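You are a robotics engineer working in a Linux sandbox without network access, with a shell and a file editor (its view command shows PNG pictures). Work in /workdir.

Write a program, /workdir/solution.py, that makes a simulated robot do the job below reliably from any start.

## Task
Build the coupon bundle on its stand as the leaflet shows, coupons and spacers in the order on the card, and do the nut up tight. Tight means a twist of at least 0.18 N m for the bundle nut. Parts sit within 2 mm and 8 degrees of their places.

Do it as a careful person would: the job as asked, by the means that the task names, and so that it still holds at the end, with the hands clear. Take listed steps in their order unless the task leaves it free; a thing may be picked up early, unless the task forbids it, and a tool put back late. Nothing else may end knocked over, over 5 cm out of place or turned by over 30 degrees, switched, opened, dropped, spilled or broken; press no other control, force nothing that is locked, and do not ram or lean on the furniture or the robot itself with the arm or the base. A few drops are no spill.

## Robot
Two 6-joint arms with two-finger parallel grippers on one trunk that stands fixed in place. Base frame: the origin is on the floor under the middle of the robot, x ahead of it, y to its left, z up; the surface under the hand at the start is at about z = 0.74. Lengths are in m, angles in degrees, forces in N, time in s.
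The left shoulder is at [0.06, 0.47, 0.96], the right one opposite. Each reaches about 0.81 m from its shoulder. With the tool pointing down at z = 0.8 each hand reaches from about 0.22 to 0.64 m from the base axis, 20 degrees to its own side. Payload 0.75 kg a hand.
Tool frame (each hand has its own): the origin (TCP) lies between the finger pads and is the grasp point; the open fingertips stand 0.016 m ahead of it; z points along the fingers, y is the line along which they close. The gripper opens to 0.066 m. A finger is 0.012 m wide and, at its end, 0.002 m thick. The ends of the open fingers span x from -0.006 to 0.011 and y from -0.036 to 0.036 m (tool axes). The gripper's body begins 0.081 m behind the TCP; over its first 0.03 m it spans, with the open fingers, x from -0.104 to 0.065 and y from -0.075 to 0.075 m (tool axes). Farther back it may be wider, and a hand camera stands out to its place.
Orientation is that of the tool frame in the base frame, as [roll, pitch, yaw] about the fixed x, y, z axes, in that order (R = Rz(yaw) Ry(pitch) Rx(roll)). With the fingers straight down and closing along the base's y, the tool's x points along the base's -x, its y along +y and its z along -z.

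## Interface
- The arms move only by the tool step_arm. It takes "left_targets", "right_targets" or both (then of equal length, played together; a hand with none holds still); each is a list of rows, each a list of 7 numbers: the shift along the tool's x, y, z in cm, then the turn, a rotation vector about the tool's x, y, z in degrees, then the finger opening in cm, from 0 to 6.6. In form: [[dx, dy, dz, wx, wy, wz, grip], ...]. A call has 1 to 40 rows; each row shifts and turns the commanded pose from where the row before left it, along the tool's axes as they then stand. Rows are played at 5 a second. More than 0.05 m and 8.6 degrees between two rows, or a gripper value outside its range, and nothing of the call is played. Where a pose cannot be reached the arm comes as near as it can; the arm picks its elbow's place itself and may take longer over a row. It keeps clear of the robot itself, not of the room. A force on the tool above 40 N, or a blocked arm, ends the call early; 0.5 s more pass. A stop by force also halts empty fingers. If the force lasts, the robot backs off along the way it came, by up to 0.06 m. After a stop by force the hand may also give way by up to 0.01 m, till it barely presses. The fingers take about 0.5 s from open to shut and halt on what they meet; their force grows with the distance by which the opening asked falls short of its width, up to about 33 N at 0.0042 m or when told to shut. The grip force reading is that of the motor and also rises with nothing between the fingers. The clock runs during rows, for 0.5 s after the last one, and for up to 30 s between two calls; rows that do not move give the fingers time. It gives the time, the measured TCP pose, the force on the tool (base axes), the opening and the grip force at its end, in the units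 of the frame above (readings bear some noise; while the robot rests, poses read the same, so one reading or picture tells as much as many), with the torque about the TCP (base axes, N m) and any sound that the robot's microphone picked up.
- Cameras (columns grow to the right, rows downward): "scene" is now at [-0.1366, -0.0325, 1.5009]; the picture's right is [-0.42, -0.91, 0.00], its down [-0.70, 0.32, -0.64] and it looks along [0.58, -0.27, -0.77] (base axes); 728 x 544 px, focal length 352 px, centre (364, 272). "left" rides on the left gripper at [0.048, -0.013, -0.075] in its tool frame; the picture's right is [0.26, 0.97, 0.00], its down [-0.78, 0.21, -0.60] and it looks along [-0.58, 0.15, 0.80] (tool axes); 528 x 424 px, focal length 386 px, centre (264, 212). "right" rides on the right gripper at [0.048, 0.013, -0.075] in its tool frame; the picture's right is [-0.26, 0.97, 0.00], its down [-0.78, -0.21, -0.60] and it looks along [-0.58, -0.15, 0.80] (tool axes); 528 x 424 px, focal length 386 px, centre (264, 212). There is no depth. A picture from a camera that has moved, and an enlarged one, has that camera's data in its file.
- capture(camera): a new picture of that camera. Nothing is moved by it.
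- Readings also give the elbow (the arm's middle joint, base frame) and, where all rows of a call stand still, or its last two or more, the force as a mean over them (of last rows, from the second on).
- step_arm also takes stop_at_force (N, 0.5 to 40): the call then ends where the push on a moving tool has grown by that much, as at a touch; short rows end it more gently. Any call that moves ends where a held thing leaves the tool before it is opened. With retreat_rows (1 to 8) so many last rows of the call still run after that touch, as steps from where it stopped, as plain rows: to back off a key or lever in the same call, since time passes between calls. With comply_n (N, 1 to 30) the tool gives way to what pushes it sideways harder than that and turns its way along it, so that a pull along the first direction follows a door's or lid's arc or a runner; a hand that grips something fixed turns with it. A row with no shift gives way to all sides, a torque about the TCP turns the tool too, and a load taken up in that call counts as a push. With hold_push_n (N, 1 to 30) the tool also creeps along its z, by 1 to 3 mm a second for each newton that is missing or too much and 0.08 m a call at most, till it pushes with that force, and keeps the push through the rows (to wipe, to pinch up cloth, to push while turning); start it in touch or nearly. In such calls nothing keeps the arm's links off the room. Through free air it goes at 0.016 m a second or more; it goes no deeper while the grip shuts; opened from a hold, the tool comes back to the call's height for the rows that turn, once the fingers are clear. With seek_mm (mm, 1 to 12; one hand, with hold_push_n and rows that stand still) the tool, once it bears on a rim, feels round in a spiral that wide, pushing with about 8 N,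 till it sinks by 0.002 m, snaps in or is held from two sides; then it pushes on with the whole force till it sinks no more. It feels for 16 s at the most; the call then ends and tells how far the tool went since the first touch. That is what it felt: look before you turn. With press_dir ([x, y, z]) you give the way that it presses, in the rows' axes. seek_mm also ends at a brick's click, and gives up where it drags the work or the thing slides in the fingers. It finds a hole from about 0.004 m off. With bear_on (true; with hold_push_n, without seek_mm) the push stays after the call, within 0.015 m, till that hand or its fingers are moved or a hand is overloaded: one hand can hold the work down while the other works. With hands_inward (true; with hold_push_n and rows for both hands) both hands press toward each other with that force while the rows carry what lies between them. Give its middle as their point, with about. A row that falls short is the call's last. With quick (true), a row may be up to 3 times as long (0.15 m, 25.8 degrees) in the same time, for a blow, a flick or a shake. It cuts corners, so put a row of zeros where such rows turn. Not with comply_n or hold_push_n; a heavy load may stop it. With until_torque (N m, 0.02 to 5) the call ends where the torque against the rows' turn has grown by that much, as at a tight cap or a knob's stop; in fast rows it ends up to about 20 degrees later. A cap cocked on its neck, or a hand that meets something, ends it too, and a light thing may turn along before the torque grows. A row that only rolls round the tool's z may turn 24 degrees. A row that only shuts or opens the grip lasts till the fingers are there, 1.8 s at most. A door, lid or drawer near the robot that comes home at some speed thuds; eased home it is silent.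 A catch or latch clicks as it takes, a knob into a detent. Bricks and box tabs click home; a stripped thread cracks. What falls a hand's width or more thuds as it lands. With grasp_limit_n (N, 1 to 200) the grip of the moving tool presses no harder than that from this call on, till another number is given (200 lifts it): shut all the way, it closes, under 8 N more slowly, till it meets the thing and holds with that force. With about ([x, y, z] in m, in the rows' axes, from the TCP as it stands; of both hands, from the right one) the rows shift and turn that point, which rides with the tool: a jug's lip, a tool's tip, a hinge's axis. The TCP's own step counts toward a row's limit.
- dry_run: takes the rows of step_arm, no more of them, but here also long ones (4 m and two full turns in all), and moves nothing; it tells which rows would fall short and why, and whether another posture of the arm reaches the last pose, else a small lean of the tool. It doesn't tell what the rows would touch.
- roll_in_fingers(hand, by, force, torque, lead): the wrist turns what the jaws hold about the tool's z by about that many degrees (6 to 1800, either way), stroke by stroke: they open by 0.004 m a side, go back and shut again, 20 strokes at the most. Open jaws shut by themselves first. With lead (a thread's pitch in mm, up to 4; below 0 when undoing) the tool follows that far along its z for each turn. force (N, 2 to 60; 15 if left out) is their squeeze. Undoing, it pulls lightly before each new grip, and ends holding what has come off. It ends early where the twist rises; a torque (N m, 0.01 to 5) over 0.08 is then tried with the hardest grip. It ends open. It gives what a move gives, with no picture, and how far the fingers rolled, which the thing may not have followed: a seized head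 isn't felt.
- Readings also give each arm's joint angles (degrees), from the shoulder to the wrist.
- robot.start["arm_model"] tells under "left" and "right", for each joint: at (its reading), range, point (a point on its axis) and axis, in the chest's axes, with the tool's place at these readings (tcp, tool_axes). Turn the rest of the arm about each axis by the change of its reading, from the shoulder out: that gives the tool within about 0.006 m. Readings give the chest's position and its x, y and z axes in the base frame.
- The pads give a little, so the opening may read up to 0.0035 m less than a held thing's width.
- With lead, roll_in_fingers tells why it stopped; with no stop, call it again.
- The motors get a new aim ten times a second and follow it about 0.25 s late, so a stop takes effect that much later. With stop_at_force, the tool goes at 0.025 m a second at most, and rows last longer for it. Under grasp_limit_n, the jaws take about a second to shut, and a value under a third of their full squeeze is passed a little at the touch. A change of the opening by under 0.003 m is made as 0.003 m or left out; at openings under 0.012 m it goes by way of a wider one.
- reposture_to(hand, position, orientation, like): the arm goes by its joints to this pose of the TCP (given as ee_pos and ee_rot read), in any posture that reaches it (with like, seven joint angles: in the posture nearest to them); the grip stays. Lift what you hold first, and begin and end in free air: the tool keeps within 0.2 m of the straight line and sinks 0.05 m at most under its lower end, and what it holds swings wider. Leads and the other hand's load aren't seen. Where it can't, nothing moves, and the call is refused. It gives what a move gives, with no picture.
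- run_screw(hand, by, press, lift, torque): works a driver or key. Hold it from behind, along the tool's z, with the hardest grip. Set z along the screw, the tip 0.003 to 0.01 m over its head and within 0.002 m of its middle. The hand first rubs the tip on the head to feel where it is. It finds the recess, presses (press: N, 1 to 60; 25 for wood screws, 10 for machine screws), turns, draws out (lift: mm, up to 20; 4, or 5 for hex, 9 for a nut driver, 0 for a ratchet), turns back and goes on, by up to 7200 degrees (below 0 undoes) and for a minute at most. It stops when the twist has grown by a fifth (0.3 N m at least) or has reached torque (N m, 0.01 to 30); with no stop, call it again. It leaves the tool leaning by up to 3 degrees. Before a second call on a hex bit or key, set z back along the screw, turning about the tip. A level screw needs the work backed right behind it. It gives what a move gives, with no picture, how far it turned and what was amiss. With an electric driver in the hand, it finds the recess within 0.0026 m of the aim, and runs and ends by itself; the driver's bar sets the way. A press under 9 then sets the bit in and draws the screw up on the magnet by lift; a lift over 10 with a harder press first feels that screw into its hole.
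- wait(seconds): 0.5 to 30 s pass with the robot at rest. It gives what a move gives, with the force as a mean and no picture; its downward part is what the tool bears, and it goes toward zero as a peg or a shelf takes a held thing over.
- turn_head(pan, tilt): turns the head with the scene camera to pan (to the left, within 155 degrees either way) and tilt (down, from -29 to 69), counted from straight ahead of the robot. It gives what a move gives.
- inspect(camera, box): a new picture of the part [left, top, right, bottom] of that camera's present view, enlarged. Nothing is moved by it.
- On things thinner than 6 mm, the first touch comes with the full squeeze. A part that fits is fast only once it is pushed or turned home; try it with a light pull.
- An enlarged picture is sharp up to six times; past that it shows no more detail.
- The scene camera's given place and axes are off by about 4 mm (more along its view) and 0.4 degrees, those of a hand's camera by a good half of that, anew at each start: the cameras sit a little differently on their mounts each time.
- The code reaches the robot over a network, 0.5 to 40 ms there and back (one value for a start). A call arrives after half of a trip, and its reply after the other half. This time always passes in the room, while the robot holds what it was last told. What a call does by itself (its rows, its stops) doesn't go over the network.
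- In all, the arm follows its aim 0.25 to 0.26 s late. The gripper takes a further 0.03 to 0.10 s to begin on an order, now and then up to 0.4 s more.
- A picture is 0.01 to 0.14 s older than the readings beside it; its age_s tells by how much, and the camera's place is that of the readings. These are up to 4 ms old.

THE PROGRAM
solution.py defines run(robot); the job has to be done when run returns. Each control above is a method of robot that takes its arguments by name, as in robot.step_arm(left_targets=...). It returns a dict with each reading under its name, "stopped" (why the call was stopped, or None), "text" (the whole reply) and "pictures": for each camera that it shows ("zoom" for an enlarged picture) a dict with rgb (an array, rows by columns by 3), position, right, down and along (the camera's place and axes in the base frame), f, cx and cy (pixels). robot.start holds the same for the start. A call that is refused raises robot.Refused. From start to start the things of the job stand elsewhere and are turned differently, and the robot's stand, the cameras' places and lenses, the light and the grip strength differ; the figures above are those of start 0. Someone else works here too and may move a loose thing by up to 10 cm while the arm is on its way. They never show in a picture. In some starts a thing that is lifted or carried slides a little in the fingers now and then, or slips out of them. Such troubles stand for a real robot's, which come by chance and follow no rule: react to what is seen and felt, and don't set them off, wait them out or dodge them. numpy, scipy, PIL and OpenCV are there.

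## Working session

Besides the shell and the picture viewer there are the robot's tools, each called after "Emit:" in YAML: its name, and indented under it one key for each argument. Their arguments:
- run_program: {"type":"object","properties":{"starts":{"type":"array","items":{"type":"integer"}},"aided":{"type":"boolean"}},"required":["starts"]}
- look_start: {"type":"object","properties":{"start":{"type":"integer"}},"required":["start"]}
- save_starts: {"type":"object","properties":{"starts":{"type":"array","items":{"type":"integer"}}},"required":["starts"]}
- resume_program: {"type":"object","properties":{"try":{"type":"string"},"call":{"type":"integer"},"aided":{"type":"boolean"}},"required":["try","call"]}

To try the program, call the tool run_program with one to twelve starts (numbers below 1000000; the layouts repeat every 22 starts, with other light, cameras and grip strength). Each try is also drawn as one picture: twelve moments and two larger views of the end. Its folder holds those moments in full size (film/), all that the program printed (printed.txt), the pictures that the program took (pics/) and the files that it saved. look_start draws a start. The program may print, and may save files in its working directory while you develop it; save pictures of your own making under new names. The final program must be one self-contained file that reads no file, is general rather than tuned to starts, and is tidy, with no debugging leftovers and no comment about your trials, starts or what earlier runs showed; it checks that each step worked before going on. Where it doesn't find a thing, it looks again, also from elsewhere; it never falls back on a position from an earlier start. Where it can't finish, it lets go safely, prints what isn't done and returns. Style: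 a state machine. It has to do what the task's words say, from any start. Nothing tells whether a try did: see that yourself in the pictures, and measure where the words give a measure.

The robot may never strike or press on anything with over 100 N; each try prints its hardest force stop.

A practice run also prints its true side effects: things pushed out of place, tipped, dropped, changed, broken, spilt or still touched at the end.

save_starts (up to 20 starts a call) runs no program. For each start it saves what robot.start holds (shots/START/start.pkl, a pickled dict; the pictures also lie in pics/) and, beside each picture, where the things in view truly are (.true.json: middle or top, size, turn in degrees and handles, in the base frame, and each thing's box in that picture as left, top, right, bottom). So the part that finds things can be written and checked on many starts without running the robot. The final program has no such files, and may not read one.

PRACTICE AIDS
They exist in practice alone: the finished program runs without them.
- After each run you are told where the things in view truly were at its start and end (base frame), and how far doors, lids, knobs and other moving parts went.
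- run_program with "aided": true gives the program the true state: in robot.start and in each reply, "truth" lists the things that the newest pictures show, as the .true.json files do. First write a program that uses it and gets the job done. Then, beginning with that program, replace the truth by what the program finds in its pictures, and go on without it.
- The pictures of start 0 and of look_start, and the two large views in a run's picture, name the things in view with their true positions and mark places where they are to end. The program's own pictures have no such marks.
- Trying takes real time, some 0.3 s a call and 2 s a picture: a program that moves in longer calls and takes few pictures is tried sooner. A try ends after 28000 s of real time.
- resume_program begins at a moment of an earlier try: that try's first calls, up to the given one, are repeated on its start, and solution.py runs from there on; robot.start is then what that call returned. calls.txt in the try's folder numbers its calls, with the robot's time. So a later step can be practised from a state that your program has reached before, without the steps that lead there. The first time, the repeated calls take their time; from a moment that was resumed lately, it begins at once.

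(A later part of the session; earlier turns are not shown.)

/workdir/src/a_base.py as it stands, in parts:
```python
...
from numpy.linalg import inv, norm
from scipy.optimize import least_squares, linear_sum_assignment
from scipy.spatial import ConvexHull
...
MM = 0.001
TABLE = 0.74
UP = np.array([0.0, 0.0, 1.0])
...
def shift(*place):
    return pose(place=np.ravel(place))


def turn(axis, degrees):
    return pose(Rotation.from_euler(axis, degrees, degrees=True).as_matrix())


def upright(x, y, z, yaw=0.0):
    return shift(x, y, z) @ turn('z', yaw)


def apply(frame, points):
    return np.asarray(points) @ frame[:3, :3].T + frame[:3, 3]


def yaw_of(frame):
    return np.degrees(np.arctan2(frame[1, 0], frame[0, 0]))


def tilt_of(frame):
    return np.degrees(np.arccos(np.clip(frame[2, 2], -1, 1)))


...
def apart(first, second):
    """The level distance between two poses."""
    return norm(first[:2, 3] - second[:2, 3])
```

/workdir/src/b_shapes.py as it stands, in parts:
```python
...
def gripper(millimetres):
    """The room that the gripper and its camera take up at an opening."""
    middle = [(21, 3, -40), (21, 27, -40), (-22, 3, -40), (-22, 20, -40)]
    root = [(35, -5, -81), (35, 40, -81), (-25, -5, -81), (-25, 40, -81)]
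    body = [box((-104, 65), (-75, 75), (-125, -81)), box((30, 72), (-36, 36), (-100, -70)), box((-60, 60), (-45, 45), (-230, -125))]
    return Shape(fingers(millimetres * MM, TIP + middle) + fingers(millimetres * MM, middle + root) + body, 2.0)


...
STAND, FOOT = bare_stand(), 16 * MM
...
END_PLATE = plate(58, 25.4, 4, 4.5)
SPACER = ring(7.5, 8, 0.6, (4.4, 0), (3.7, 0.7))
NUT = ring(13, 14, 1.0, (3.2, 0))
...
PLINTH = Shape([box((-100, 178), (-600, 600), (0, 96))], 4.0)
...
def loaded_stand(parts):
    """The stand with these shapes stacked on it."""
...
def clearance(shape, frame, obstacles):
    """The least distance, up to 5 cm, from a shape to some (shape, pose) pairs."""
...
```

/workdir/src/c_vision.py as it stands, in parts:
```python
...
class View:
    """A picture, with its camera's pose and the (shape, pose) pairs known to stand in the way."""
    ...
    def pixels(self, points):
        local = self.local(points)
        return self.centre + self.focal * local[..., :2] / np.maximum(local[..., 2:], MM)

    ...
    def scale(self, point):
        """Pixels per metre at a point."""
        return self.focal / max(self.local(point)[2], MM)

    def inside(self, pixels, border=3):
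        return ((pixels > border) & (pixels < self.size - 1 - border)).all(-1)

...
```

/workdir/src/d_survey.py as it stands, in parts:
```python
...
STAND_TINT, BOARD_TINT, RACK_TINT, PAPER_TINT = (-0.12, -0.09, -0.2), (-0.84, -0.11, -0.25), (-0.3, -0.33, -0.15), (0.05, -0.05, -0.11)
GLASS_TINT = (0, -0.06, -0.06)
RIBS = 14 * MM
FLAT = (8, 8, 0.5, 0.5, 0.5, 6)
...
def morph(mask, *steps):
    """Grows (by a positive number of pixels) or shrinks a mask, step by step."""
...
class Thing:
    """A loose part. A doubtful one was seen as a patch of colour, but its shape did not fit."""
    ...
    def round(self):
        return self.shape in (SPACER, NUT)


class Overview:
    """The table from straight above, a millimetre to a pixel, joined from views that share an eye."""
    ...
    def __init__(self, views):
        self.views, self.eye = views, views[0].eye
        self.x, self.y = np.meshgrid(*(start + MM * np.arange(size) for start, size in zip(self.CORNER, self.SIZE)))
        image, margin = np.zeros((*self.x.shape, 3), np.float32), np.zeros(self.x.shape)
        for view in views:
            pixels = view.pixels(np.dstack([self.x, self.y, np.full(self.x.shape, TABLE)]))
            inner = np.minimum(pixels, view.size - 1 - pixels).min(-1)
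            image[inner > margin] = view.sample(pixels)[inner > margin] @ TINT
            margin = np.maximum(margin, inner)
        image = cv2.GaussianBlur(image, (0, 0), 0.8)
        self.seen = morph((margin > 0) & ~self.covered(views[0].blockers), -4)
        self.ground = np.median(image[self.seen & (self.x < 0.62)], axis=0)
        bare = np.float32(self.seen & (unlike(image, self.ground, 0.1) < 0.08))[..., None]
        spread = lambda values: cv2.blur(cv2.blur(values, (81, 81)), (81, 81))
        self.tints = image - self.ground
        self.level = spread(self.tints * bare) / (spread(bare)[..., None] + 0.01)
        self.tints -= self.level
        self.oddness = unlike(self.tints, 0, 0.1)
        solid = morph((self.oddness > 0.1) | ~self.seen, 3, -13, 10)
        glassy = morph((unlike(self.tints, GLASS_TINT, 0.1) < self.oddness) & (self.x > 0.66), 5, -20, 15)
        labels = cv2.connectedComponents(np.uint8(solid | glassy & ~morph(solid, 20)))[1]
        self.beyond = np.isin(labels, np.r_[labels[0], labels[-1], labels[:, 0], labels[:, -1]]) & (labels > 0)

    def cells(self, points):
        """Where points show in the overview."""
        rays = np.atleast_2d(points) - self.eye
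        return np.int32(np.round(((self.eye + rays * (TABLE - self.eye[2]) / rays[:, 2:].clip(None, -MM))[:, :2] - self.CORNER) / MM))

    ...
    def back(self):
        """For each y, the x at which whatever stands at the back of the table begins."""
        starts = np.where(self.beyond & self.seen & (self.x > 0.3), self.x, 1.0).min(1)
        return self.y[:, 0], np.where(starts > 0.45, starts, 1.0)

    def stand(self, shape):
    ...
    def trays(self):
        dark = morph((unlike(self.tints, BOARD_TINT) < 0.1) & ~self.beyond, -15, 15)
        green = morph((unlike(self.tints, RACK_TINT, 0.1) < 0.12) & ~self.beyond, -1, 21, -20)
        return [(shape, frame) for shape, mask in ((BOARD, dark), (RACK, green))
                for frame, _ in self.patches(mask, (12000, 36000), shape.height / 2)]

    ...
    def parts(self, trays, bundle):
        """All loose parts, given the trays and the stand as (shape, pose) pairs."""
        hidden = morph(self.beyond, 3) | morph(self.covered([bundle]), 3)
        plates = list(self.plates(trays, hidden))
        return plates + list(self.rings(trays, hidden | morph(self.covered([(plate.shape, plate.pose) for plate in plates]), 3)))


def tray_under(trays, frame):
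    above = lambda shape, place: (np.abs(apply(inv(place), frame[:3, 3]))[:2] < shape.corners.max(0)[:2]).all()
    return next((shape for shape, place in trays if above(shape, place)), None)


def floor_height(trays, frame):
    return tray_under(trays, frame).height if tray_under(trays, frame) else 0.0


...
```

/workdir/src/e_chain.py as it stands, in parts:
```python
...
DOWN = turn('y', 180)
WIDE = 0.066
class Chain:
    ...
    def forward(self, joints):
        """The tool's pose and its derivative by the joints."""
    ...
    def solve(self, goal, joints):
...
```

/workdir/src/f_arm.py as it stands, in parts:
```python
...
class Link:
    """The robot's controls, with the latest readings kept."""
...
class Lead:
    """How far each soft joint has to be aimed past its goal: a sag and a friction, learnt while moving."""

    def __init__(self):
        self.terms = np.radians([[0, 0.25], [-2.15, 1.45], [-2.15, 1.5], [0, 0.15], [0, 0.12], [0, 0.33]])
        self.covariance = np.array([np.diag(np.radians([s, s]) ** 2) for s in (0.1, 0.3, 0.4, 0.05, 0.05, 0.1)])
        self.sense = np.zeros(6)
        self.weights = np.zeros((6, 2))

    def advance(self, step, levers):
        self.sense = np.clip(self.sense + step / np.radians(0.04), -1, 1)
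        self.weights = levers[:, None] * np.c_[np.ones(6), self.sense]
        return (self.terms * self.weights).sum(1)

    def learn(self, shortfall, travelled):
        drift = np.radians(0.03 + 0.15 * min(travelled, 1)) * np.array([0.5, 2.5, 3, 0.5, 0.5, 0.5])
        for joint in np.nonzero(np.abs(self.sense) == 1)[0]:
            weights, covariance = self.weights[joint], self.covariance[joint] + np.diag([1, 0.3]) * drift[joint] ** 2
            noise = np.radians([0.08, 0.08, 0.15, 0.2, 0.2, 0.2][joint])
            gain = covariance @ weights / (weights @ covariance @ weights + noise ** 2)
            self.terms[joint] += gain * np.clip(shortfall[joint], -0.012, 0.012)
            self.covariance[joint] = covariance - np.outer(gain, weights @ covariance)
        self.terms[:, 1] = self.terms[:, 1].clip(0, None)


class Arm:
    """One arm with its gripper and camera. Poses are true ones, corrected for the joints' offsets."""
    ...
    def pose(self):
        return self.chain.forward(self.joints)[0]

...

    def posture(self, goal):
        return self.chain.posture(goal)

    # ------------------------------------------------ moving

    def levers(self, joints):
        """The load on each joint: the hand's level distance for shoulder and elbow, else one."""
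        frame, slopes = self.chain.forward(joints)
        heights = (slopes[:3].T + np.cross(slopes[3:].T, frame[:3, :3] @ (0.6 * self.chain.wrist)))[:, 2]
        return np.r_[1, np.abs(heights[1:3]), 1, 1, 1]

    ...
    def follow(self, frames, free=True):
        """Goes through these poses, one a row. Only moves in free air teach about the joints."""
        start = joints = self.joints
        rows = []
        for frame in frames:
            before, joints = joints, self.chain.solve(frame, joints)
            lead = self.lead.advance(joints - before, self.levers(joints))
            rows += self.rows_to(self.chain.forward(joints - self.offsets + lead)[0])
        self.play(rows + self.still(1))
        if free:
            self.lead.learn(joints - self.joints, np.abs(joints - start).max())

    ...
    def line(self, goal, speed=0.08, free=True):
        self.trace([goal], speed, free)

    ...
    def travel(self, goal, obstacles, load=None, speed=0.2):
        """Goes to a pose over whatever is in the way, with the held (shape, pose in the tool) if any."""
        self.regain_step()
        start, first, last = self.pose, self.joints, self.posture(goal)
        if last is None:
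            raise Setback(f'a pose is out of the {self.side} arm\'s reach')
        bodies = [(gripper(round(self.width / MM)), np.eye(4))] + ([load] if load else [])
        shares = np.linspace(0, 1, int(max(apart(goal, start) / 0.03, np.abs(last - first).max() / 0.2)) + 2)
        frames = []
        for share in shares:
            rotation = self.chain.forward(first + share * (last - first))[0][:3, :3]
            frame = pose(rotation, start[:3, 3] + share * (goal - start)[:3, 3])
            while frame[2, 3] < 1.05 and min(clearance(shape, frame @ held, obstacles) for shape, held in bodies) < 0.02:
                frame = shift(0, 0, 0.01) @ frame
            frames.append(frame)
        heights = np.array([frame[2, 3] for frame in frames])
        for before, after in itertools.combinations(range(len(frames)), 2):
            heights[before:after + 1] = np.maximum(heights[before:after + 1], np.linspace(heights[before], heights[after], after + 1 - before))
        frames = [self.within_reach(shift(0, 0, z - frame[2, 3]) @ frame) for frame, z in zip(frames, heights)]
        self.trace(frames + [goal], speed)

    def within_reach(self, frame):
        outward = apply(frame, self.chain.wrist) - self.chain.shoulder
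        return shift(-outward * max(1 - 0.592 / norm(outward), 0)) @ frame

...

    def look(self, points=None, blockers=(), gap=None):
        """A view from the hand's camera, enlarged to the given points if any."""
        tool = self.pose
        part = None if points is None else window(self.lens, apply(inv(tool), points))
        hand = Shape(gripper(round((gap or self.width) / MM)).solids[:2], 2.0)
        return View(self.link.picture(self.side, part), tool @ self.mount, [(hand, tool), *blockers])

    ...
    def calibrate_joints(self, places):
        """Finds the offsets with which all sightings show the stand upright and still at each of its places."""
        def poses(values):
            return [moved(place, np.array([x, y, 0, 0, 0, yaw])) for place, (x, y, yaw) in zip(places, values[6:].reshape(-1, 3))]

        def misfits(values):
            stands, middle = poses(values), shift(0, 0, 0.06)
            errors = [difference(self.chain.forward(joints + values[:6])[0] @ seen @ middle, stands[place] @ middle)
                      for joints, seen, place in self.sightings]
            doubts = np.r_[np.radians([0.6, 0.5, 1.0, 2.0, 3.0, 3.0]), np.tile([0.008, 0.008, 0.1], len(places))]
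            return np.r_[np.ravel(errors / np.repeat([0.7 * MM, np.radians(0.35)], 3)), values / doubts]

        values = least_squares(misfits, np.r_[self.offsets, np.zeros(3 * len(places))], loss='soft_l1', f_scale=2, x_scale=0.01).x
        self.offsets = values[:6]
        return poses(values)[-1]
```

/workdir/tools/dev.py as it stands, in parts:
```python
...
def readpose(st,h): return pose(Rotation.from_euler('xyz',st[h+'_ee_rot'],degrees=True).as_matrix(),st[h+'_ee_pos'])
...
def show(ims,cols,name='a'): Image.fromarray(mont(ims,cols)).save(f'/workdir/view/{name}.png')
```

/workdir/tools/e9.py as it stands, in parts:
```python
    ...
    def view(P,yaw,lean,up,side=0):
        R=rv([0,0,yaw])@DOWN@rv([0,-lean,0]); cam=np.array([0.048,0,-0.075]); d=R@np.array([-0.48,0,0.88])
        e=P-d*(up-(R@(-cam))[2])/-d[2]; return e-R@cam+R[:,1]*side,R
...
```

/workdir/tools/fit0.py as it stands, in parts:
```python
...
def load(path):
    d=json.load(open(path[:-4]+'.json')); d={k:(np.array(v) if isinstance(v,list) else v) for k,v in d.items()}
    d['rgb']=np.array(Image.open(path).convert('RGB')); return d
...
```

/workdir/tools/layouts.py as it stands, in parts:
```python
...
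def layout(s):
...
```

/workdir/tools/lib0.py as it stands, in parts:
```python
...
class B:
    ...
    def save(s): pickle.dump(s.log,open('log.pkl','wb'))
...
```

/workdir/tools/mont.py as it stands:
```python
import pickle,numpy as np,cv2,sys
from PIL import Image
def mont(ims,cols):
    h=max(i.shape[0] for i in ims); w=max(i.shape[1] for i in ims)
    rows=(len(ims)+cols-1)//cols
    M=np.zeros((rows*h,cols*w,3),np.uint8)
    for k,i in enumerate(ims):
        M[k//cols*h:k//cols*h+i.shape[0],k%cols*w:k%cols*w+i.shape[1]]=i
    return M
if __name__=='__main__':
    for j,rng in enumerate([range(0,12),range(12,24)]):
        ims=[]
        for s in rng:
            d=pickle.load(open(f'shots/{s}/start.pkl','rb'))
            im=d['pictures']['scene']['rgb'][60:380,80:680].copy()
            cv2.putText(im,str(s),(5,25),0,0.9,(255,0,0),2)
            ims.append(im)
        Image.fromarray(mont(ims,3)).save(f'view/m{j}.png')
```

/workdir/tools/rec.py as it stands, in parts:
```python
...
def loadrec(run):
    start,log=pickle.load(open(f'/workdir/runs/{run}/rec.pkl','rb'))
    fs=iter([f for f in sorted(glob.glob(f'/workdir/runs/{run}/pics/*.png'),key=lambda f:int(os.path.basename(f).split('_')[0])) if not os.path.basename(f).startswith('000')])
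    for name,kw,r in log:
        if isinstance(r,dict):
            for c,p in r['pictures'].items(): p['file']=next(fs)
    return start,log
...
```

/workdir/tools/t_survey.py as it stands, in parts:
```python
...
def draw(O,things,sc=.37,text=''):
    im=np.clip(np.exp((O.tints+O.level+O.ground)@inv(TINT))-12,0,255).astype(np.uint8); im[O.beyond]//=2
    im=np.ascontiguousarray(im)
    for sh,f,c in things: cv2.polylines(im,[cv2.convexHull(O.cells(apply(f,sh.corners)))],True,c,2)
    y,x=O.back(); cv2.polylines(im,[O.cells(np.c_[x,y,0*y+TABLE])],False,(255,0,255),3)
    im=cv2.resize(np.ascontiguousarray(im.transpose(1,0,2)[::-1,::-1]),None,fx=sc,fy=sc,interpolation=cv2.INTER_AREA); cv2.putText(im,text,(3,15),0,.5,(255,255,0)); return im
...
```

View /workdir/view/a.png

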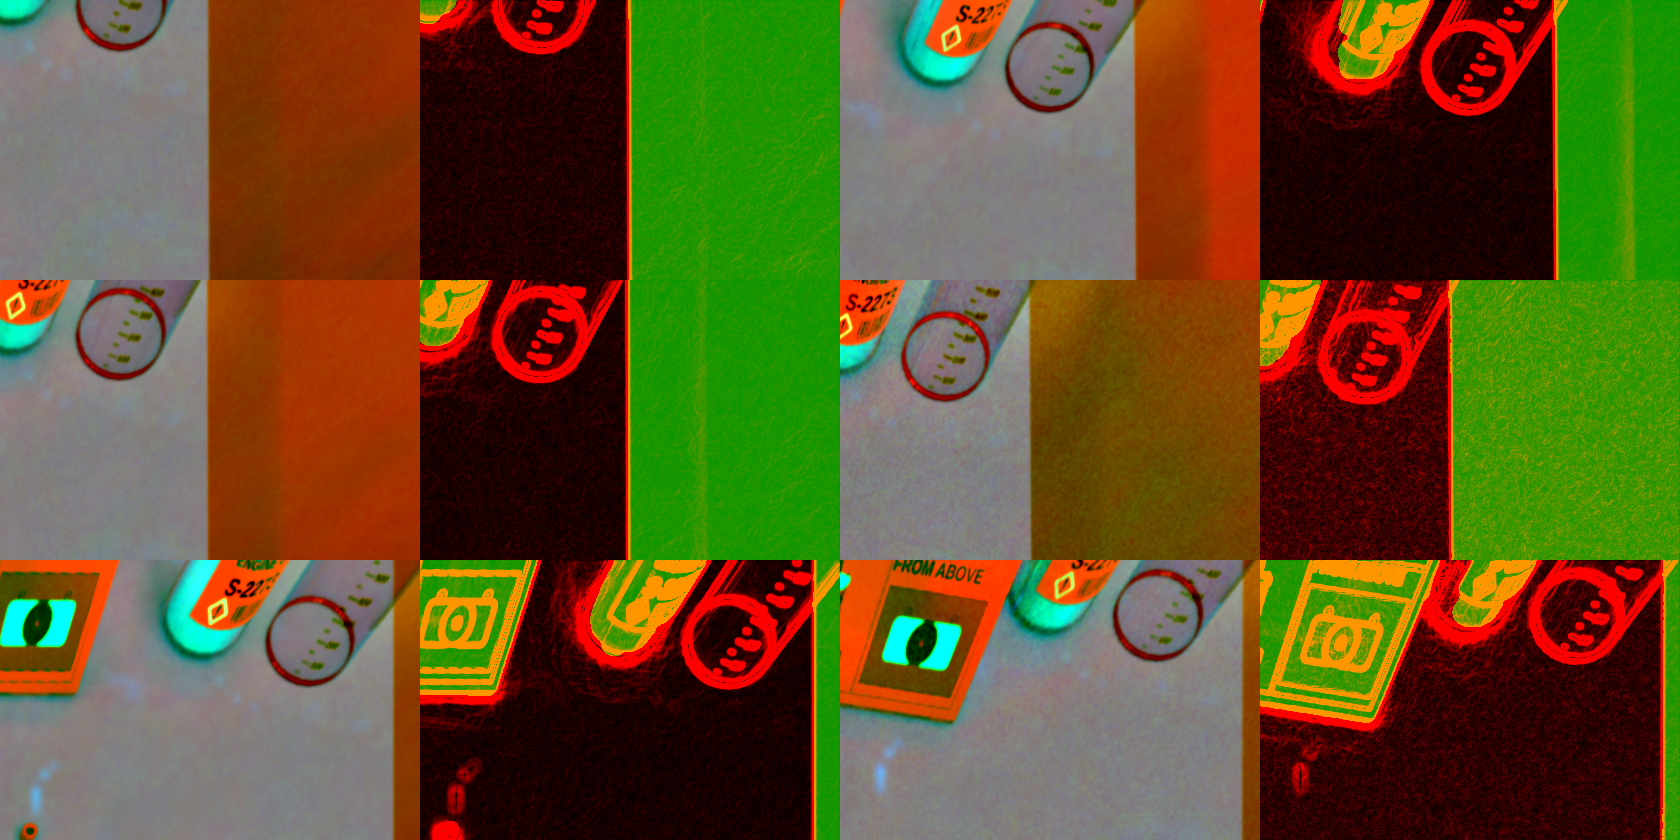

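```bash
cd /workdir && python3 - <<'EOF'
s=open('/workdir/src/d_survey.py').read()
a=s.index("        solid = morph((self.oddness"); b=s.index("    def cells(")
s=s[:a]+'''        self.beyond = self.surroundings()

    def surroundings(self):
        """What is off the table or stands along its back. A glass shows only as the ring round its bottom."""
        solid = np.uint8(morph((self.oddness > 0.085) | ~self.seen, 3, -2))
        for outline in cv2.findContours(solid, cv2.RETR_LIST, cv2.CHAIN_APPROX_SIMPLE)[0]:
            if 3000 < cv2.contourArea(outline) < 9000 and cv2.minEnclosingCircle(outline)[1] < 55:
                cv2.fillPoly(solid, [outline], 1)
        labels = cv2.connectedComponents(np.uint8(morph(solid, -11, 10)))[1]
        return np.isin(labels, np.r_[labels[0], labels[-1], labels[:, 0], labels[:, -70]]) & (labels > 0)

'''+s[b:]
s=s.replace("GLASS_TINT = (0, -0.06, -0.06)\n","")
open('/workdir/src/d_survey.py','w').write(s)
EOF
python3 tools/t_survey.py 2>&1 | sed 's/np\.//g; s/array//g; s/ t [0-9. ]*$//' | cut -c1-200; python3 -c "
from PIL import Image
im=Image.open('/workdir/view/a.png'); im.resize((im.width*2//3,im.height*2//3),Image.LANCZOS).save('/workdir/view/a.png')"
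```

```text
0 stand 0.67 dyaw 0.2 [ 2. -4.] trays 2 maxerr 9 [] []
1 stand 0.78 dyaw 0.4 [-9. -1.] trays 2 maxerr 3 ['steel spacer->grey spacer d1 tilt40 dz-3'] [('nut', True_, ([ 0.84, -0.59]))]
2 stand 0.68 dyaw 0.3 [-1. -5.] trays 2 maxerr 5 [] []
3 stand 0.69 dyaw 0.2 [ 1. -0.] trays 2 maxerr 3 [] [('nut', True_, ([ 0.84, -0.34])), ('grey spacer', True_, ([ 0.81, -0.44])), ('grey spacer', True_, ([ 0.85, -0.47]))]
4 stand 0.58 dyaw -0.2 [ 4. -4.] trays 2 maxerr 5 [] []
5 stand 0.66 dyaw 0.5 [-3.  3.] trays 2 maxerr 5 [] []
6 stand 0.71 dyaw -0.2 [-11.  -6.] trays 2 maxerr 4 [] [('white spacer', True_, ([ 0.85, -0.74]))]
7 stand 0.66 dyaw 0.1 [ 3. -7.] trays 2 maxerr 7 [] []
8 stand 0.70 dyaw 0.6 [ 7. -4.] trays 2 maxerr 3 [] [('grey spacer', True_, ([ 0.85, -0.61]))]
9 stand 0.68 dyaw -0.6 [3. 6.] trays 2 maxerr 3 ['plastic spacer->white spacer d1 tilt39 dz-3'] [('silver coupon', True_, ([ 0.65, -0.74])), ('nut', False_, ([ 0.6 , -0.22])), ('white spacer', True_, 
10 stand 0.53 dyaw 0.5 [12. -0.] trays 2 maxerr 8 ['MISS plastic spacer'] []
11 stand 0.67 dyaw -0.2 [-5. -1.] trays 2 maxerr 3 [] [('grey spacer', True_, ([ 0.85, -0.54]))]
12 stand 0.65 dyaw -0.1 [11. -2.] trays 2 maxerr 7 [] [('nut', False_, ([ 0.52, -0.56]))]
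13 stand 0.71 dyaw 0.0 [-1. -7.] trays 2 maxerr 4 [] []
14 stand 0.74 dyaw 0.1 [-4. 11.] trays 2 maxerr 4 [] [('silver coupon', True_, ([ 0.82, -0.5 ])), ('nut', False_, ([ 0.32, -0.17])), ('white spacer', False_, ([ 0.86, -0.52])), ('grey spacer', True_, 
15 stand 0.60 dyaw 0.2 [5. 2.] trays 2 maxerr 4 [] []
16 stand 0.73 dyaw -0.5 [-9. -1.] trays 2 maxerr 4 ['MISS steel spacer'] [('nut', False_, ([ 0.48, -0.49]))]
17 stand 0.72 dyaw -0.1 [ 2. 10.] trays 2 maxerr 4 [] [('nut', False_, ([ 0.64, -0.26]))]
18 stand 0.70 dyaw -0.0 [ 2. -0.] trays 2 maxerr 5 [] []
19 stand 0.65 dyaw 0.1 [ 6. -4.] trays 2 maxerr 4 [] []
20 stand 0.78 dyaw 0.2 [-5.  5.] trays 2 maxerr 3 ['MISS brass spacer'] []
21 stand 0.68 dyaw -0.3 [1. 2.] trays 2 maxerr 5 ['plastic spacer->white spacer d0 tilt0 dz-6'] []
```

View /workdir/view/a.png

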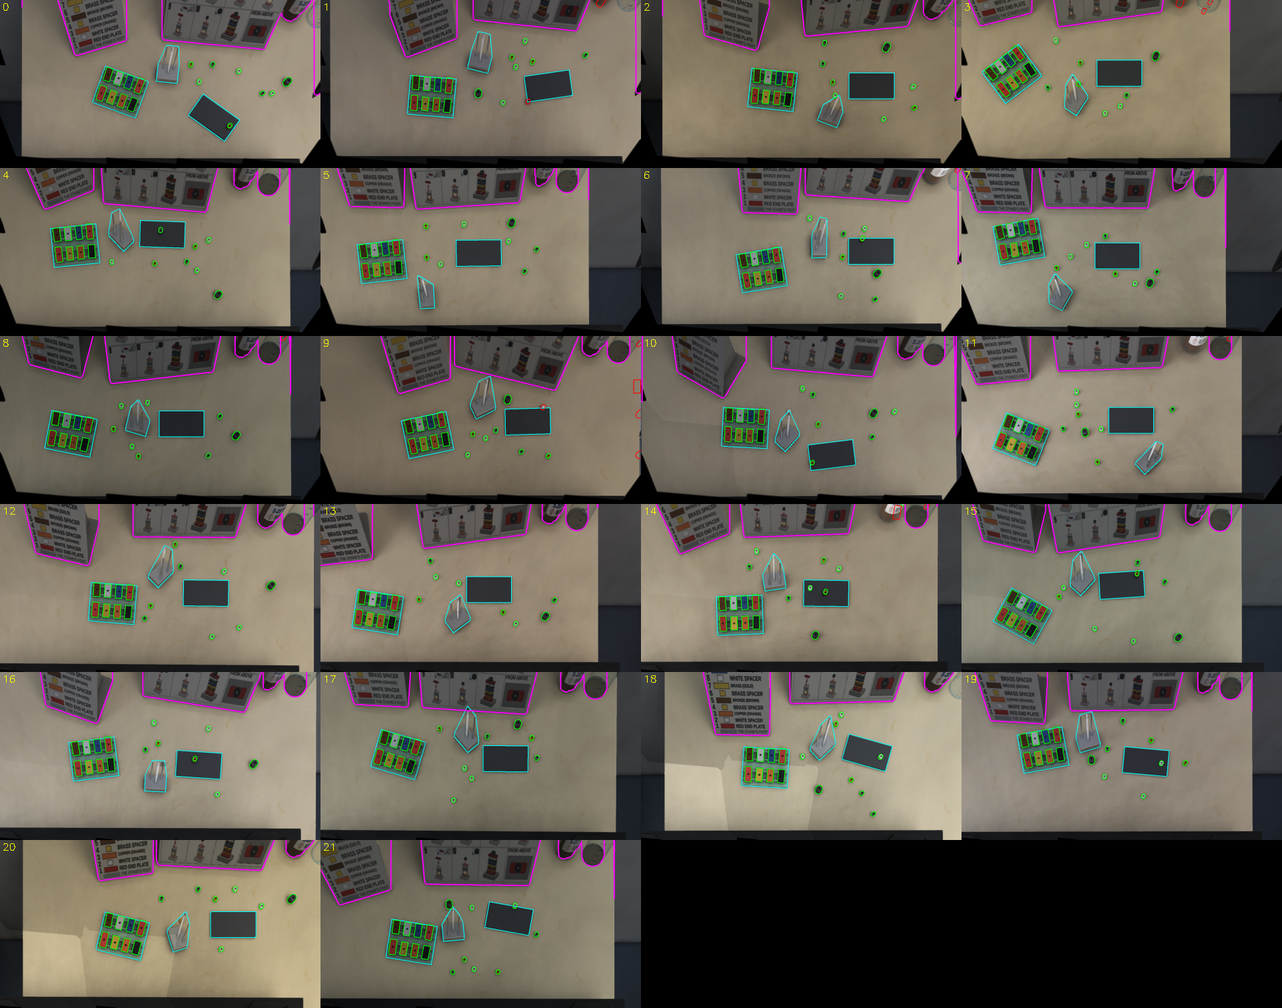

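```bash
cd /workdir && python3 - <<'EOF'
s=open('/workdir/src/d_survey.py').read()
s=s.replace("labels[:, 0], labels[:, -70]])","labels[:, 0], labels[:, -70:].ravel()])")
s=s.replace('''        starts = np.where(self.beyond & self.seen & (self.x > 0.3), self.x, 1.0).min(1)
        return self.y[:, 0], np.where(starts > 0.45, starts, 1.0)
''','''        starts = np.where(self.beyond & self.seen & (self.x > 0.3), self.x, 1.0).min(1)
        return np.c_[minimum_filter1d(np.where(starts > 0.5, starts, 1.0), 21), self.y[:, 0]]
''').replace('"""For each y, the x at which whatever stands at the back of the table begins."""','"""The line, as points (x, y), at which the things along the back of the table begin."""')
open('/workdir/src/d_survey.py','w').write(s)
s=open('/workdir/src/a_base.py').read()
s=s.replace("from scipy.optimize import least_squares, linear_sum_assignment","from scipy.ndimage import minimum_filter1d\nfrom scipy.optimize import least_squares")
open('/workdir/src/a_base.py','w').write(s)
s=open('/workdir/tools/t_survey.py').read()
s=s.replace("y,x=O.back()","x,y=O.back().T")
open('/workdir/tools/t_survey.py','w').write(s)

s=open('/workdir/src/f_arm.py').read()
s=s.replace('''    def within_reach(self, frame):''','''    def arc(self, start, goal):
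        """Poses between two of the same lean, along which the joints turn evenly."""
        first, last = self.posture(start), self.posture(goal)
        frames = []
        for share in np.linspace(0, 1, int(np.abs(last - first).max() / 0.15) + 2):
            frame = self.chain.forward(first + share * (last - first))[0]
            rotation = turn('z', yaw_of(frame @ inv(start))) @ pose(start[:3, :3])
            wrist = apply(frame, self.chain.wrist)
            wrist[2] = apply(start + share * (goal - start), self.chain.wrist)[2]
            frames.append(shift(wrist) @ rotation @ shift(-self.chain.wrist))
        return frames

    def raised(self, frame, height):
        """A pose lifted by the elbow alone, which spares the shoulder."""
        joints = self.chain.solve(frame, self.posture(self.within_reach(frame, 0.58)))
        wrist = lambda bend: apply(self.chain.forward(joints - bend * np.eye(6)[2])[0], self.chain.wrist)
        return shift(wrist(0.1 * height / (wrist(0.1) - wrist(0))[2]) - wrist(0)) @ frame

    def within_reach(self, frame, reach=0.59):''').replace("max(1 - 0.592 / norm(outward), 0)","max(1 - reach / norm(outward), 0)")
s=s.replace('''    def look(self, points=None, blockers=(), gap=None):''','''    def look(self, points=None, blockers=()):''').replace("round((gap or self.width) / MM)","round(self.width / MM)")
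s=s.replace('''    def posture(self, goal):
        return self.chain.posture(goal)
''','''    def posture(self, goal):
        return self.chain.posture(goal)

    def distance(self, frame):
        return norm(frame[:2, 3] - self.chain.shoulder[:2])

    def bearing(self, frame):
        return np.degrees(np.arctan2(*(frame[:2, 3] - self.chain.shoulder[:2])[::-1]))
''')
s=s.replace('''        self.weights = np.zeros((6, 2))

    def advance(self, step, levers):
        self.sense = np.clip(self.sense + step / np.radians(0.04), -1, 1)
        self.weights = levers[:, None] * np.c_[np.ones(6), self.sense]
        return (self.terms * self.weights).sum(1)
''','''        self.weights = np.zeros((6, 2))
        self.load = 0.0

    def advance(self, step, levers):
        self.sense = np.clip(self.sense + step / np.radians(0.04), -1, 1)
        self.weights = levers[:, None] * np.c_[np.ones(6), self.sense]
        return (self.terms * self.weights).sum(1) + self.load * levers * np.radians([0, -4.2, -2.4, 0, 0, 0])
''').replace('''a sag and a friction, learnt while moving."""''','''a sag and a friction, learnt while moving, and a load in kg."""''')
s=s.replace('''        if free:
            self.lead.learn''','''        if free and not self.lead.load:
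            self.lead.learn''')
s=s.replace("loss='soft_l1', f_scale=2","loss='cauchy', f_scale=2.5")
s=s.replace('''        values = least_squares(misfits, np.r_[self.offsets, np.zeros(3 * len(places))], loss='cauchy', f_scale=2.5, x_scale=0.01).x
''','''        values = np.r_[self.offsets, np.zeros(3 * len(places))]
        for loss in ('soft_l1', 'cauchy'):
            values = least_squares(misfits, values, loss=loss, f_scale=2.5, x_scale=0.01).x
''')
open('/workdir/src/f_arm.py','w').write(s)
EOF
cat > src/g_plan.py <<'EOF'


# ---------------------------------------------------------------- places and grasps

CARRY_HEIGHT = 0.04


class Layout:
    """Where the things on the table are."""

    def __init__(self):
        self.stand, self.back = None, None
        self.stack, self.parts, self.trays = [], [], []

    @property
    def bundle(self):
        return loaded_stand(tuple(part.shape for part in self.stack))

    @property
    def stack_height(self):
        return FOOT + sum(part.shape.height for part in self.stack)

    def slide(self, offset):
        """Moves all but the stand by a level offset, by which the head's camera has been found wrong."""
        for frame in [part.pose for part in self.parts] + [frame for _, frame in self.trays]:
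            frame[:2, 3] += offset
        self.back += offset

    def obstacles(self, but=None):
        """All that rises above the table and the trays."""
        things = [(part.shape, part.pose) for part in self.parts if part is not but] + [(PLINTH, shift(0, 0, TABLE))]
        return things if but is STAND or self.stand is None else things + [(self.bundle, self.stand)]

    def has_room(self, tool, opening, margin, but):
        """Whether the gripper keeps a margin from all but one thing. It may come right down on table and trays."""
        hand = gripper(round(opening / MM))
        x, y, z = apply(tool, hand.skeleton).T
        return (z.min() > TABLE - 0.1 * MM
                and (x < np.interp(y, self.back[:, 1], self.back[:, 0]) + 0.1 * (z - TABLE) - margin).all()
                and clearance(hand, shift(0, 0, margin) @ tool, self.trays) > margin - 0.1 * MM
                and clearance(hand, tool, self.obstacles(but)) > margin)

    def is_free(self, shape, frame, margin, but):
        return clearance(shape, frame, self.obstacles(but) + self.trays) > margin and not tray_under(self.trays, frame)


class Grasp:
    """A way to hold a thing: which of its like poses is gripped, the tool's pose on that, and where it is put down."""

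    def __init__(self, arm, twin, grip, opening, cost, goal=None):
        self.arm, self.twin, self.grip, self.opening, self.cost, self.goal = arm, twin, grip, opening, cost, goal

    def tool(self, frame):
        return frame @ self.twin @ self.grip

    def outlook(self, frame):
        """The pose from which the thing is looked at before it is taken."""
        return self.tool(frame) @ shift(0.015, 0, -0.055)

    def has_room(self, layout, frame, margin, but):
        return layout.has_room(self.tool(frame), self.opening, margin, but) and layout.has_room(self.outlook(frame), WIDE, margin, but)


def grip_pose(lean, low):
    """The tool on a thing at the origin, closing along x and leaning toward -y, with its lowest corner at a height."""
    sine = np.sin(np.radians(lean))
    height = low + (5 - 3.6 * abs(sine)) * abs(sine) * MM
    return shift(0, 0, height) @ turn('z', 90) @ DOWN @ turn('y', -lean) @ shift(-(3.4 + 3.6 * sine) * MM, 0, -16 * MM)


def viewpoint(target, yaw, lean, height):
    """The tool's pose at a height above a point that lies in the middle of its camera's view."""
    rotation = turn('z', yaw) @ DOWN @ turn('y', -lean)
    ray, camera = apply(rotation, (-0.48, 0, 0.88)), apply(rotation, (0.048, 0, -0.075))
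    return shift(target + ray * (height + camera[2]) / ray[2] - camera) @ rotation


def stud_outlook(stand, tool):
    """The pose near a threading pose from which the stud's top shows beside the held part."""
    excess = max(-np.degrees(np.arcsin(tool[2, 0])) - 20, 0)
    return pose(tool[:3, :3], apply(stand, STAND.height * UP)) @ turn('y', excess) @ shift(-0.006, 0, -0.064)


def strain(arm, frames):
    """How awkward some poses are for an arm. It is infinite if one is out of reach."""
    worst = 0.0
    for frame in frames:
        joints = arm.posture(frame)
        if joints is None:
            return np.inf
        stretch = norm(apply(frame, arm.chain.wrist) - arm.chain.shoulder)
        worst = max(worst, 0.3 * joints[5] ** 2 + 0.5 * joints[3] ** 2 + 50 * max(stretch - 0.56, 0))
    return worst


class Planner:
    """Chooses grasps. A whim above zero shuffles the choice a little, so that a second attempt differs."""

    def __init__(self, arms, layout):
        self.arms, self.layout = arms, layout
        self.whim, self.dice = 0.0, np.random.default_rng(0)

    def ranked(self, grasps, frame, but):
        """The grasps that are in reach and have room, the best first."""
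        for grasp in grasps:
            grasp.cost += strain(grasp.arm, [grasp.tool(frame), grasp.outlook(frame)]) + self.whim * self.dice.random()
        tight = []
        for grasp in sorted((grasp for grasp in grasps if grasp.cost < np.inf), key=lambda grasp: grasp.cost):
            if grasp.has_room(self.layout, frame, 10 * MM, but):
                yield grasp
            else:
                tight.append(grasp)
        yield from (grasp for grasp in tight if grasp.has_room(self.layout, frame, 4 * MM, but))

    def grasps(self, part, arm, grip, cost):
        """One grip on each of a part's like poses."""
        sides = [np.eye(4)] + [shift(0, 0, part.shape.height) @ turn('x', 180)] * int(tilt_of(part.pose) > 60)
        opening = min(np.ptp(apply(inv(grip), part.shape.corners)[:, 1]) + 14 * MM, WIDE)
        return [Grasp(arm, side @ turn('z', yaw), grip, opening, cost) for side in sides for yaw in range(0, 360, 15 if part.round else 180)]

    @staticmethod
    def depth(part):
        """How high above a part's underside the fingers should end."""
        if part.round:
            return 4 * MM if part.shape is NUT or tilt_of(part.pose) > 10 else MM
        return max(-3 * MM, TABLE + floor_height([], part.pose) + 0.3 * MM - part.pose[2, 3])

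    def threading(self, part):
        """A grasp with which one arm can take a part and put it on the stud, or None."""
        stand, low = self.layout.stand, self.depth(part)
        if part.shape is NUT:
            grips = [(shift(0, 0, low) @ turn('z', 90) @ DOWN @ shift(0, 0, -16 * MM), 0)]
        elif part.shape is SPACER:
            grips = [(grip_pose(lean, low), lean / 12) for lean in (14, 20, 27, 34, 41)]
        else:
            grips = [(grip_pose(lean, low), abs(lean - 10) / 12) for lean in (-20, -10, 0, 10, 20, 30, 40)]
        grasps = []
        for arm, (grip, cost) in itertools.product(self.arms, grips):
            tools = [stand @ shift(0, 0, z) @ grip for z in (0.13, max(self.layout.stack_height, 0.05))]
            cost += strain(arm, tools + [stud_outlook(stand, tools[0])])
            grasps += self.grasps(part, arm, grip, cost) if cost < np.inf else []
        return next(self.ranked(grasps, part.pose, part), None)

    def relay(self, part):
        """A grasp with which a part can be put down where a threading grasp gets at it, or None."""
        grasps = []
        for arm, lean, across in itertools.product(self.arms, (-25, -10, 5, 20, 33, 45), (0,) if part.round else (0, 90)):
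            grasps += self.grasps(part, arm, turn('z', across) @ grip_pose(lean, self.depth(part)), abs(lean - 10) / 12)
        spots = [upright(x, y, TABLE) for x in np.arange(0.27, 0.53, 0.04) for y in np.arange(-0.4, 0.41, 0.04)]
        spots.sort(key=lambda spot: apart(spot, part.pose) + apart(spot, self.layout.stand))
        spots = [spot for spot in spots if self.layout.is_free(END_PLATE, spot, 0.035, part) and apart(spot, self.layout.stand) > 0.15]
        for grasp in itertools.islice(self.ranked(grasps, part.pose, part), 5):
            near = [spot for spot in spots if 0.3 < grasp.arm.distance(spot) < 0.5]
            for spot, yaw in itertools.product(near[:9:2], (0, 45, -45, 90, -90)):
                goal = spot @ turn('z', grasp.arm.bearing(spot) + yaw - yaw_of(grasp.grip @ DOWN))
                tools = [shift(0, 0, z) @ goal @ grasp.grip for z in (4 * MM, 0.04)]
                if strain(grasp.arm, tools) < np.inf and self.layout.has_room(tools[0], grasp.opening, 10 * MM, part):
                    if self.threading(Thing(part.name, part.shape, goal)):
                        grasp.goal = goal
                        return grasp
        return None

    def work_spots(self):
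        """Free places for the stand between the two arms, the roomiest first."""
        spots = [upright(x, y, TABLE, -90) for x in (0.27, 0.29, 0.31, 0.33) for y in np.arange(-0.06, 0.061, 0.02)]
        room = lambda spot: min([apart(part.pose, spot) for part in self.layout.parts] + [0.15])
        spots.sort(key=lambda spot: 0.5 * abs(spot[1, 3]) + 0.3 * abs(spot[0, 3] - 0.3) - room(spot))
        return [spot for spot in spots if self.layout.is_free(STAND, spot, 0.02, STAND)]

    def handover_spots(self, arm):
        """Free places near the other arm to which an arm can swing the stand, the nearest to it first."""
        other, waist = self.arms[self.arms[0] is arm], shift(arm.chain.shoulder)
        spots = [waist @ turn('z', angle) @ inv(waist) @ self.layout.stand for angle in range(-90, 91, 2)]
        spots = [spot for spot in spots if spot[0, 3] > 0.25 and other.distance(spot) < 0.51]
        return [spot for spot in sorted(spots, key=other.distance) if self.layout.is_free(STAND, spot, 0.015, STAND)]

    def can_carry(self, grasp, spot):
        """Whether a grasp gets the stand to a spot. Far out, the shoulder holds its weight but cannot raise it."""
        arm, stand = grasp.arm, self.layout.stand
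        first, last = (arm.raised(grasp.tool(frame), CARRY_HEIGHT) if strain(arm, [grasp.tool(frame)]) < np.inf else frame for frame in (stand, spot))
        if strain(arm, [first, last, grasp.outlook(spot)]) > 5:
            return False
        if arm.distance(stand) > 0.5 and arm.posture(last)[1] < arm.posture(first)[1] - 0.01:
            return False
        return all(self.layout.has_room(frame, 30 * MM, 10 * MM, STAND) for frame in arm.arc(first, last)[::2] + [grasp.tool(spot)])

    def carrying(self):
        """A grasp on the stud that brings the stand to a work spot, or else within the other arm's easy reach."""
        grasps = [Grasp(arm, turn('z', yaw), grip_pose(lean, 0.103), 26 * MM, lean / 12)
                  for arm, lean, yaw in itertools.product(self.arms, (0, 12, 22, 30, 38, 45), range(0, 360, 15))]
        grasps = list(itertools.islice(self.ranked(grasps, self.layout.stand, STAND), 40))
        for spots in ({arm: self.work_spots()[:4] for arm in self.arms}, {arm: self.handover_spots(arm)[:3] for arm in self.arms}):
            for grasp in grasps:
                grasp.goal = next((spot for spot in spots[grasp.arm] if self.can_carry(grasp, spot)), None)
                if grasp.goal is not None:
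                    return grasp
        return None
EOF
cat > tools/mk_lay.py <<'EOF'
exec(open('/workdir/tools/dev.py').read())
D=pickle.load(open('/workdir/view/sv.pkl','rb')); out={}
for lay in range(22):
    P,T=D[lay]; O=Overview([View(p) for p in P[1:9]]); st=O.stand(STAND); trays=O.trays(); parts=O.parts(trays,(STAND,st.pose))
    ts=[t for t in T if t['name']=='coupon stand'][0]; nm={id(v):k for k,v in globals().items() if isinstance(v,Shape)}
    out[lay]=dict(stand=upright(*ts['centre'][:2],TABLE,ts['yaw']),bias=np.array(ts['centre'][:2])-st.pose[:2,3],trays=[(nm[id(s)],f) for s,f in trays],parts=[(p.name,nm[id(p.shape)],p.pose,p.doubtful) for p in parts],back=O.back())
pickle.dump(out,open('/workdir/view/lay.pkl','wb'))
EOF
python3 tools/mk_lay.py
cat > tools/t_plan.py <<'EOF'
exec(open('/workdir/tools/dev.py').read())
LAY=pickle.load(open('/workdir/view/lay.pkl','rb'))
class R: pass
def setup(lay):
    r=R(); r.start=pickle.load(open(f'/workdir/shots/{lay}/start.pkl','rb')); link=Link(r); arms=[Arm(link,s) for s in('left','right')]
    d=copy.deepcopy(LAY[lay]); L=Layout(); L.stand=d['stand']; L.back=d['back']; L.trays=[(globals()[n],f) for n,f in d['trays']]; L.parts=[Thing(n,globals()[s],f,q) for n,s,f,q in d['parts'] if f[0,3]<.76 and f[1,3]>-.7]; L.slide(d['bias'])
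    return Planner(arms,L),L
lean=lambda g:round(-np.degrees(np.arcsin(g.grip[2,0])))
if __name__=='__main__':
  for lay in [int(a) for a in sys.argv[1:]] or range(22):
    P,L=setup(lay); t0=time.time(); out=[]
    for k in range(3):
        g=P.carrying()
        if not g: out.append('NOCARRY'); L.stand=P.work_spots()[0]; break
        out.append(f'{g.arm.side[0]}{lean(g)} r{g.arm.distance(L.stand):.2f}>{g.goal[0,3]:.2f},{g.goal[1,3]:.2f}'); L.stand=g.goal
        if any(np.allclose(g.goal,s) for s in P.work_spots()): break
    t1=time.time(); o=[]
    for p in L.parts:
        k=P.threading(p)
        if k: o.append(p.name.split()[-1][0]+k.arm.side[0]+'%d'%lean(k))
        else:
            k=P.relay(p); o.append(f'[{p.name} {p.pose[:2,3].round(2)} '+(f'relay {k.arm.side[0]}{lean(k)} {k.opening*1000:.0f} {k.goal[:2,3].round(2)}]' if k else 'NONE]'))
    print(lay,' '.join(out),'|',' '.join(o),round(t1-t0),round(time.time()-t1),flush=True)
EOF
mv src/h_job.py tools/old_job.txt; (python3 tools/t_plan.py 0 1 2 3 4 5 6 7 8 9 10 > view/p1.txt 2>&1 & python3 tools/t_plan.py 11 12 13 14 15 16 17 18 19 20 21 > view/p2.txt 2>&1; wait); cat view/p1.txt view/p2.txt | cut -c1-330
```

```text
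0 r38 r0.59>0.27,0.02 | pl10 pr20 cl10 [brown coupon [0.55 0.09] relay l20 39 [0.35 0.16]] cl10 cr30 cr10 [silver coupon [0.53 0.05] relay l20 39 [0.35 0.16]] sr14 sr14 sr20 sr14 sr14 sr14 sr14 nr0 2 3
1 r22 r0.64>0.25,0.14 l0 r0.38>0.27,0.00 | pl10 pl30 cl10 cl-20 cl10 cl10 cl-10 cl10 nr0 sr14 sr14 sr14 sr27 sr14 sr14 sr14 2 2
2 r0 r0.40>0.29,0.00 | pl10 pr20 cr10 cl40 cl10 cr40 cr-20 [silver coupon [0.53 0.02] relay l33 39 [0.43 0.16]] sr14 sr41 sr14 sr14 sr14 [nut [ 0.66 -0.46] relay r20 40 [ 0.43 -0.16]] sr14 sr14 1 3
3 l22 r0.55>0.27,0.00 | pl10 pl10 cl10 cl-10 cl10 cl10 cl-20 cl10 sl14 [white spacer [0.69 0.16] NONE] sl14 [gold spacer [0.6  0.06] relay l45 29 [0.39 0.12]] sr14 sr14 sr14 [nut [ 0.63 -0.25] relay r20 40 [ 0.39 -0.16]] 2 3
4 l38 r0.67>0.29,0.00 | pl10 pl30 cl10 cl0 cl10 cl10 cl10 cl10 sl14 sr14 sr27 sr14 sr14 sr14 sr14 nr0 0 2
5 l0 r0.45>0.29,0.00 | pl10 pl10 cl10 cl10 cl10 cl10 cl10 cl10 sl34 sl14 sl14 [white spacer [ 0.62 -0.04] NONE] sr14 [nut [ 0.63 -0.23] relay r20 40 [ 0.39 -0.12]] sr14 sr14 1 3
6 r12 r0.55>0.27,0.00 | pl10 pl30 cl10 cl0 cl10 cl10 cr-10 cl10 sr34 sr14 sr14 sr14 sr14 sr14 sr14 nr0 1 2
7 l0 r0.44>0.29,0.00 | pl10 pl30 cl10 cl10 cl10 cl40 cl10 cl-10 sl14 sl14 sl27 sr34 sr14 sr14 nr0 sr14 1 2
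8 r22 r0.63>0.26,0.12 l0 r0.40>0.27,0.00 | pl10 pl10 cl10 cl10 cl10 cl10 cl-20 cl10 sl14 sl34 sl14 sr14 sr34 sr14 sr14 nr0 2 2
9 r22 r0.62>0.27,0.06 | pl10 pl20 cl10 cl-10 cl10 cl10 cl-20 cl10 sl14 sr14 sr14 sr14 [nut [ 0.6  -0.21] NONE] sr14 [white spacer [ 0.57 -0.36] NONE] sr14 1 5
10 r12 r0.57>0.29,0.02 | pl10 [red end plate [0.53 0.05] relay l-25 39 [0.35 0.16]] cl10 cl10 cl10 cl20 cl10 cl10 [white spacer [ 0.65 -0.12] relay r45 29 [ 0.51 -0.28]] sr14 sr27 sr14 sr14 nr0 sr14 1 3
11 r0 r0.38>0.27,0.00 | pl10 pl10 cl10 cl-10 cl10 cl10 cl-10 cl10 sl14 [white spacer [0.62 0.07] NONE] sl27 sl20 [nut [0.46 0.04] relay l20 40 [0.39 0.12]] sr20 sr14 sr14 1 3
12 r22 r0.63>0.27,0.04 | pl10 pr40 cl10 cl0 cl10 cl20 cl10 cl10 sr14 sr14 [gold spacer [ 0.7  -0.17] NONE] sr14 sr14 sr14 sr14 nr0 1 2
13 r12 r0.55>0.33,0.00 | pl10 pl10 cl10 cl-10 cl10 cl10 cl-10 cl10 sl14 sl41 sl27 sr27 sr14 sr14 nr0 sr14 1 2
14 l30 r0.66>0.39,-0.10 r0 r0.49>0.27,-0.02 | pl10 pl10 cl10 cl-10 cl10 cl10 cl-10 cl10 sl27 [white spacer [0.66 0.08] NONE] sr14 sr14 nr0 sr20 sr14 sr14 2 2
15 l22 r0.64>0.35,-0.10 r0 r0.47>0.27,0.00 | pl10 pl10 cl10 cl10 cl10 cl10 cl10 cl10 sl14 sl14 sr20 sr14 sr14 sr20 sr14 nr0 3 2
16 r0 r0.51>0.29,0.00 | pl10 pl20 cl10 cl10 cl10 cl10 cl-20 cl10 sr20 [white spacer [ 0.64 -0.08] NONE] sr14 sr14 sr14 sr14 nr0 1 2
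17 r38 r0.68>0.26,0.18 l0 r0.35>0.27,0.00 | pl10 pl10 cl10 cl10 cl10 cl10 cl-20 cl10 [gold spacer [0.63 0.07] NONE] sl20 sr14 sr14 sr20 [nut [ 0.64 -0.25] relay r33 40 [ 0.39 -0.12]] sr14 sr14 2 3
18 r12 r0.56>0.27,0.02 | pl10 pr20 cl10 cl-10 cl10 cl40 cr10 cl20 sr14 nr0 sr20 sr27 sr14 sr14 sr14 sr14 1 2
19 l38 r0.69>0.26,-0.19 r0 r0.35>0.29,0.00 | pl10 [red end plate [0.6  0.15] relay l33 39 [0.39 0.12]] cl10 cl-10 cl10 cl40 cl10 cl40 [nut [0.5  0.01] relay l20 40 [0.39 0.12]] sr14 sr20 [grey spacer [ 0.66 -0.12] NONE] sr14 sr14 sr14 sr14 2 3
20 r0 r0.49>0.27,0.00 | pl10 pr20 cl10 cl-10 cl10 cr30 cr10 cl20 sr27 sr20 sr14 sr14 sr14 sr14 nr0 1 2
21 l22 r0.63>0.25,-0.13 l22 r0.63>0.25,-0.13 l22 r0.63>0.25,-0.13 | [red end plate [0.41 0.24] relay l-10 66 [0.27 0.08]] [red end plate [0.47 0.1 ] relay l-10 66 [0.27 0.08]] [orange coupon [0.4  0.16] relay l-10 65 [0.27 0.08]] [brown coupon [0.49 0.23] relay l-10 65 [0.27 0.08]] [gold coupon [0.41 0.2 ] relay l-10 65 [0.27 0.
```

```bash
cd /workdir && cat > tools/x5.py <<'EOF'
exec(open('/workdir/tools/dev.py').read())
ims=[]
def add(p,T,r=120):
    v=View(p); im=(255*(v.rgb/255.)**0.45).astype(np.uint8); c=v.pixels(apply(T,(0,0,-.07))); k=v.scale(T[:3,3]); R=int(.15*k)
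    if not v.inside(c,R*.6): return
    s=190/R; A=np.array([[s,0,190-s*c[0]],[0,s,190-s*c[1]]]); im=cv2.warpAffine(im,A,(380,380),flags=cv2.INTER_CUBIC)
    for sol in gripper(66).solids[4:]:
        C=sol.corners
        for a,b in itertools.combinations(C,2):
            if (np.abs(a-b)>1e-6).sum()==1:
                u=v.pixels(apply(T,np.array([a,b])))*s+A[:,2]; cv2.line(im,tuple(u[0].astype(int)),tuple(u[1].astype(int)),(255,0,0),1,cv2.LINE_AA)
    ims.append(im)
for s in (0,1,2,3):
    st=pickle.load(open(f'shots/{s}/start.pkl','rb'))
    for h in('left','right'): add(st['pictures']['scene'],readpose(st,h))
exec(open('/workdir/tools/rec.py').read().split("if __na"+"me__")[0])
for s in (12,13):
  st,log=loadrec(f'016_start{s}')
  for n,k,r in log:
    if 'left_ee_pos' in r: last=r
    if n=='capture' and 'scene' in r['pictures']:
        p=r['pictures']['scene']; p={**p,'rgb':np.array(Image.open(p['file']).convert('RGB'))}
        for h in('left','right'): add(p,readpose(last,h))
show(ims[:10],5)
EOF
python3 tools/x5.py
```

```text
(no output)
```

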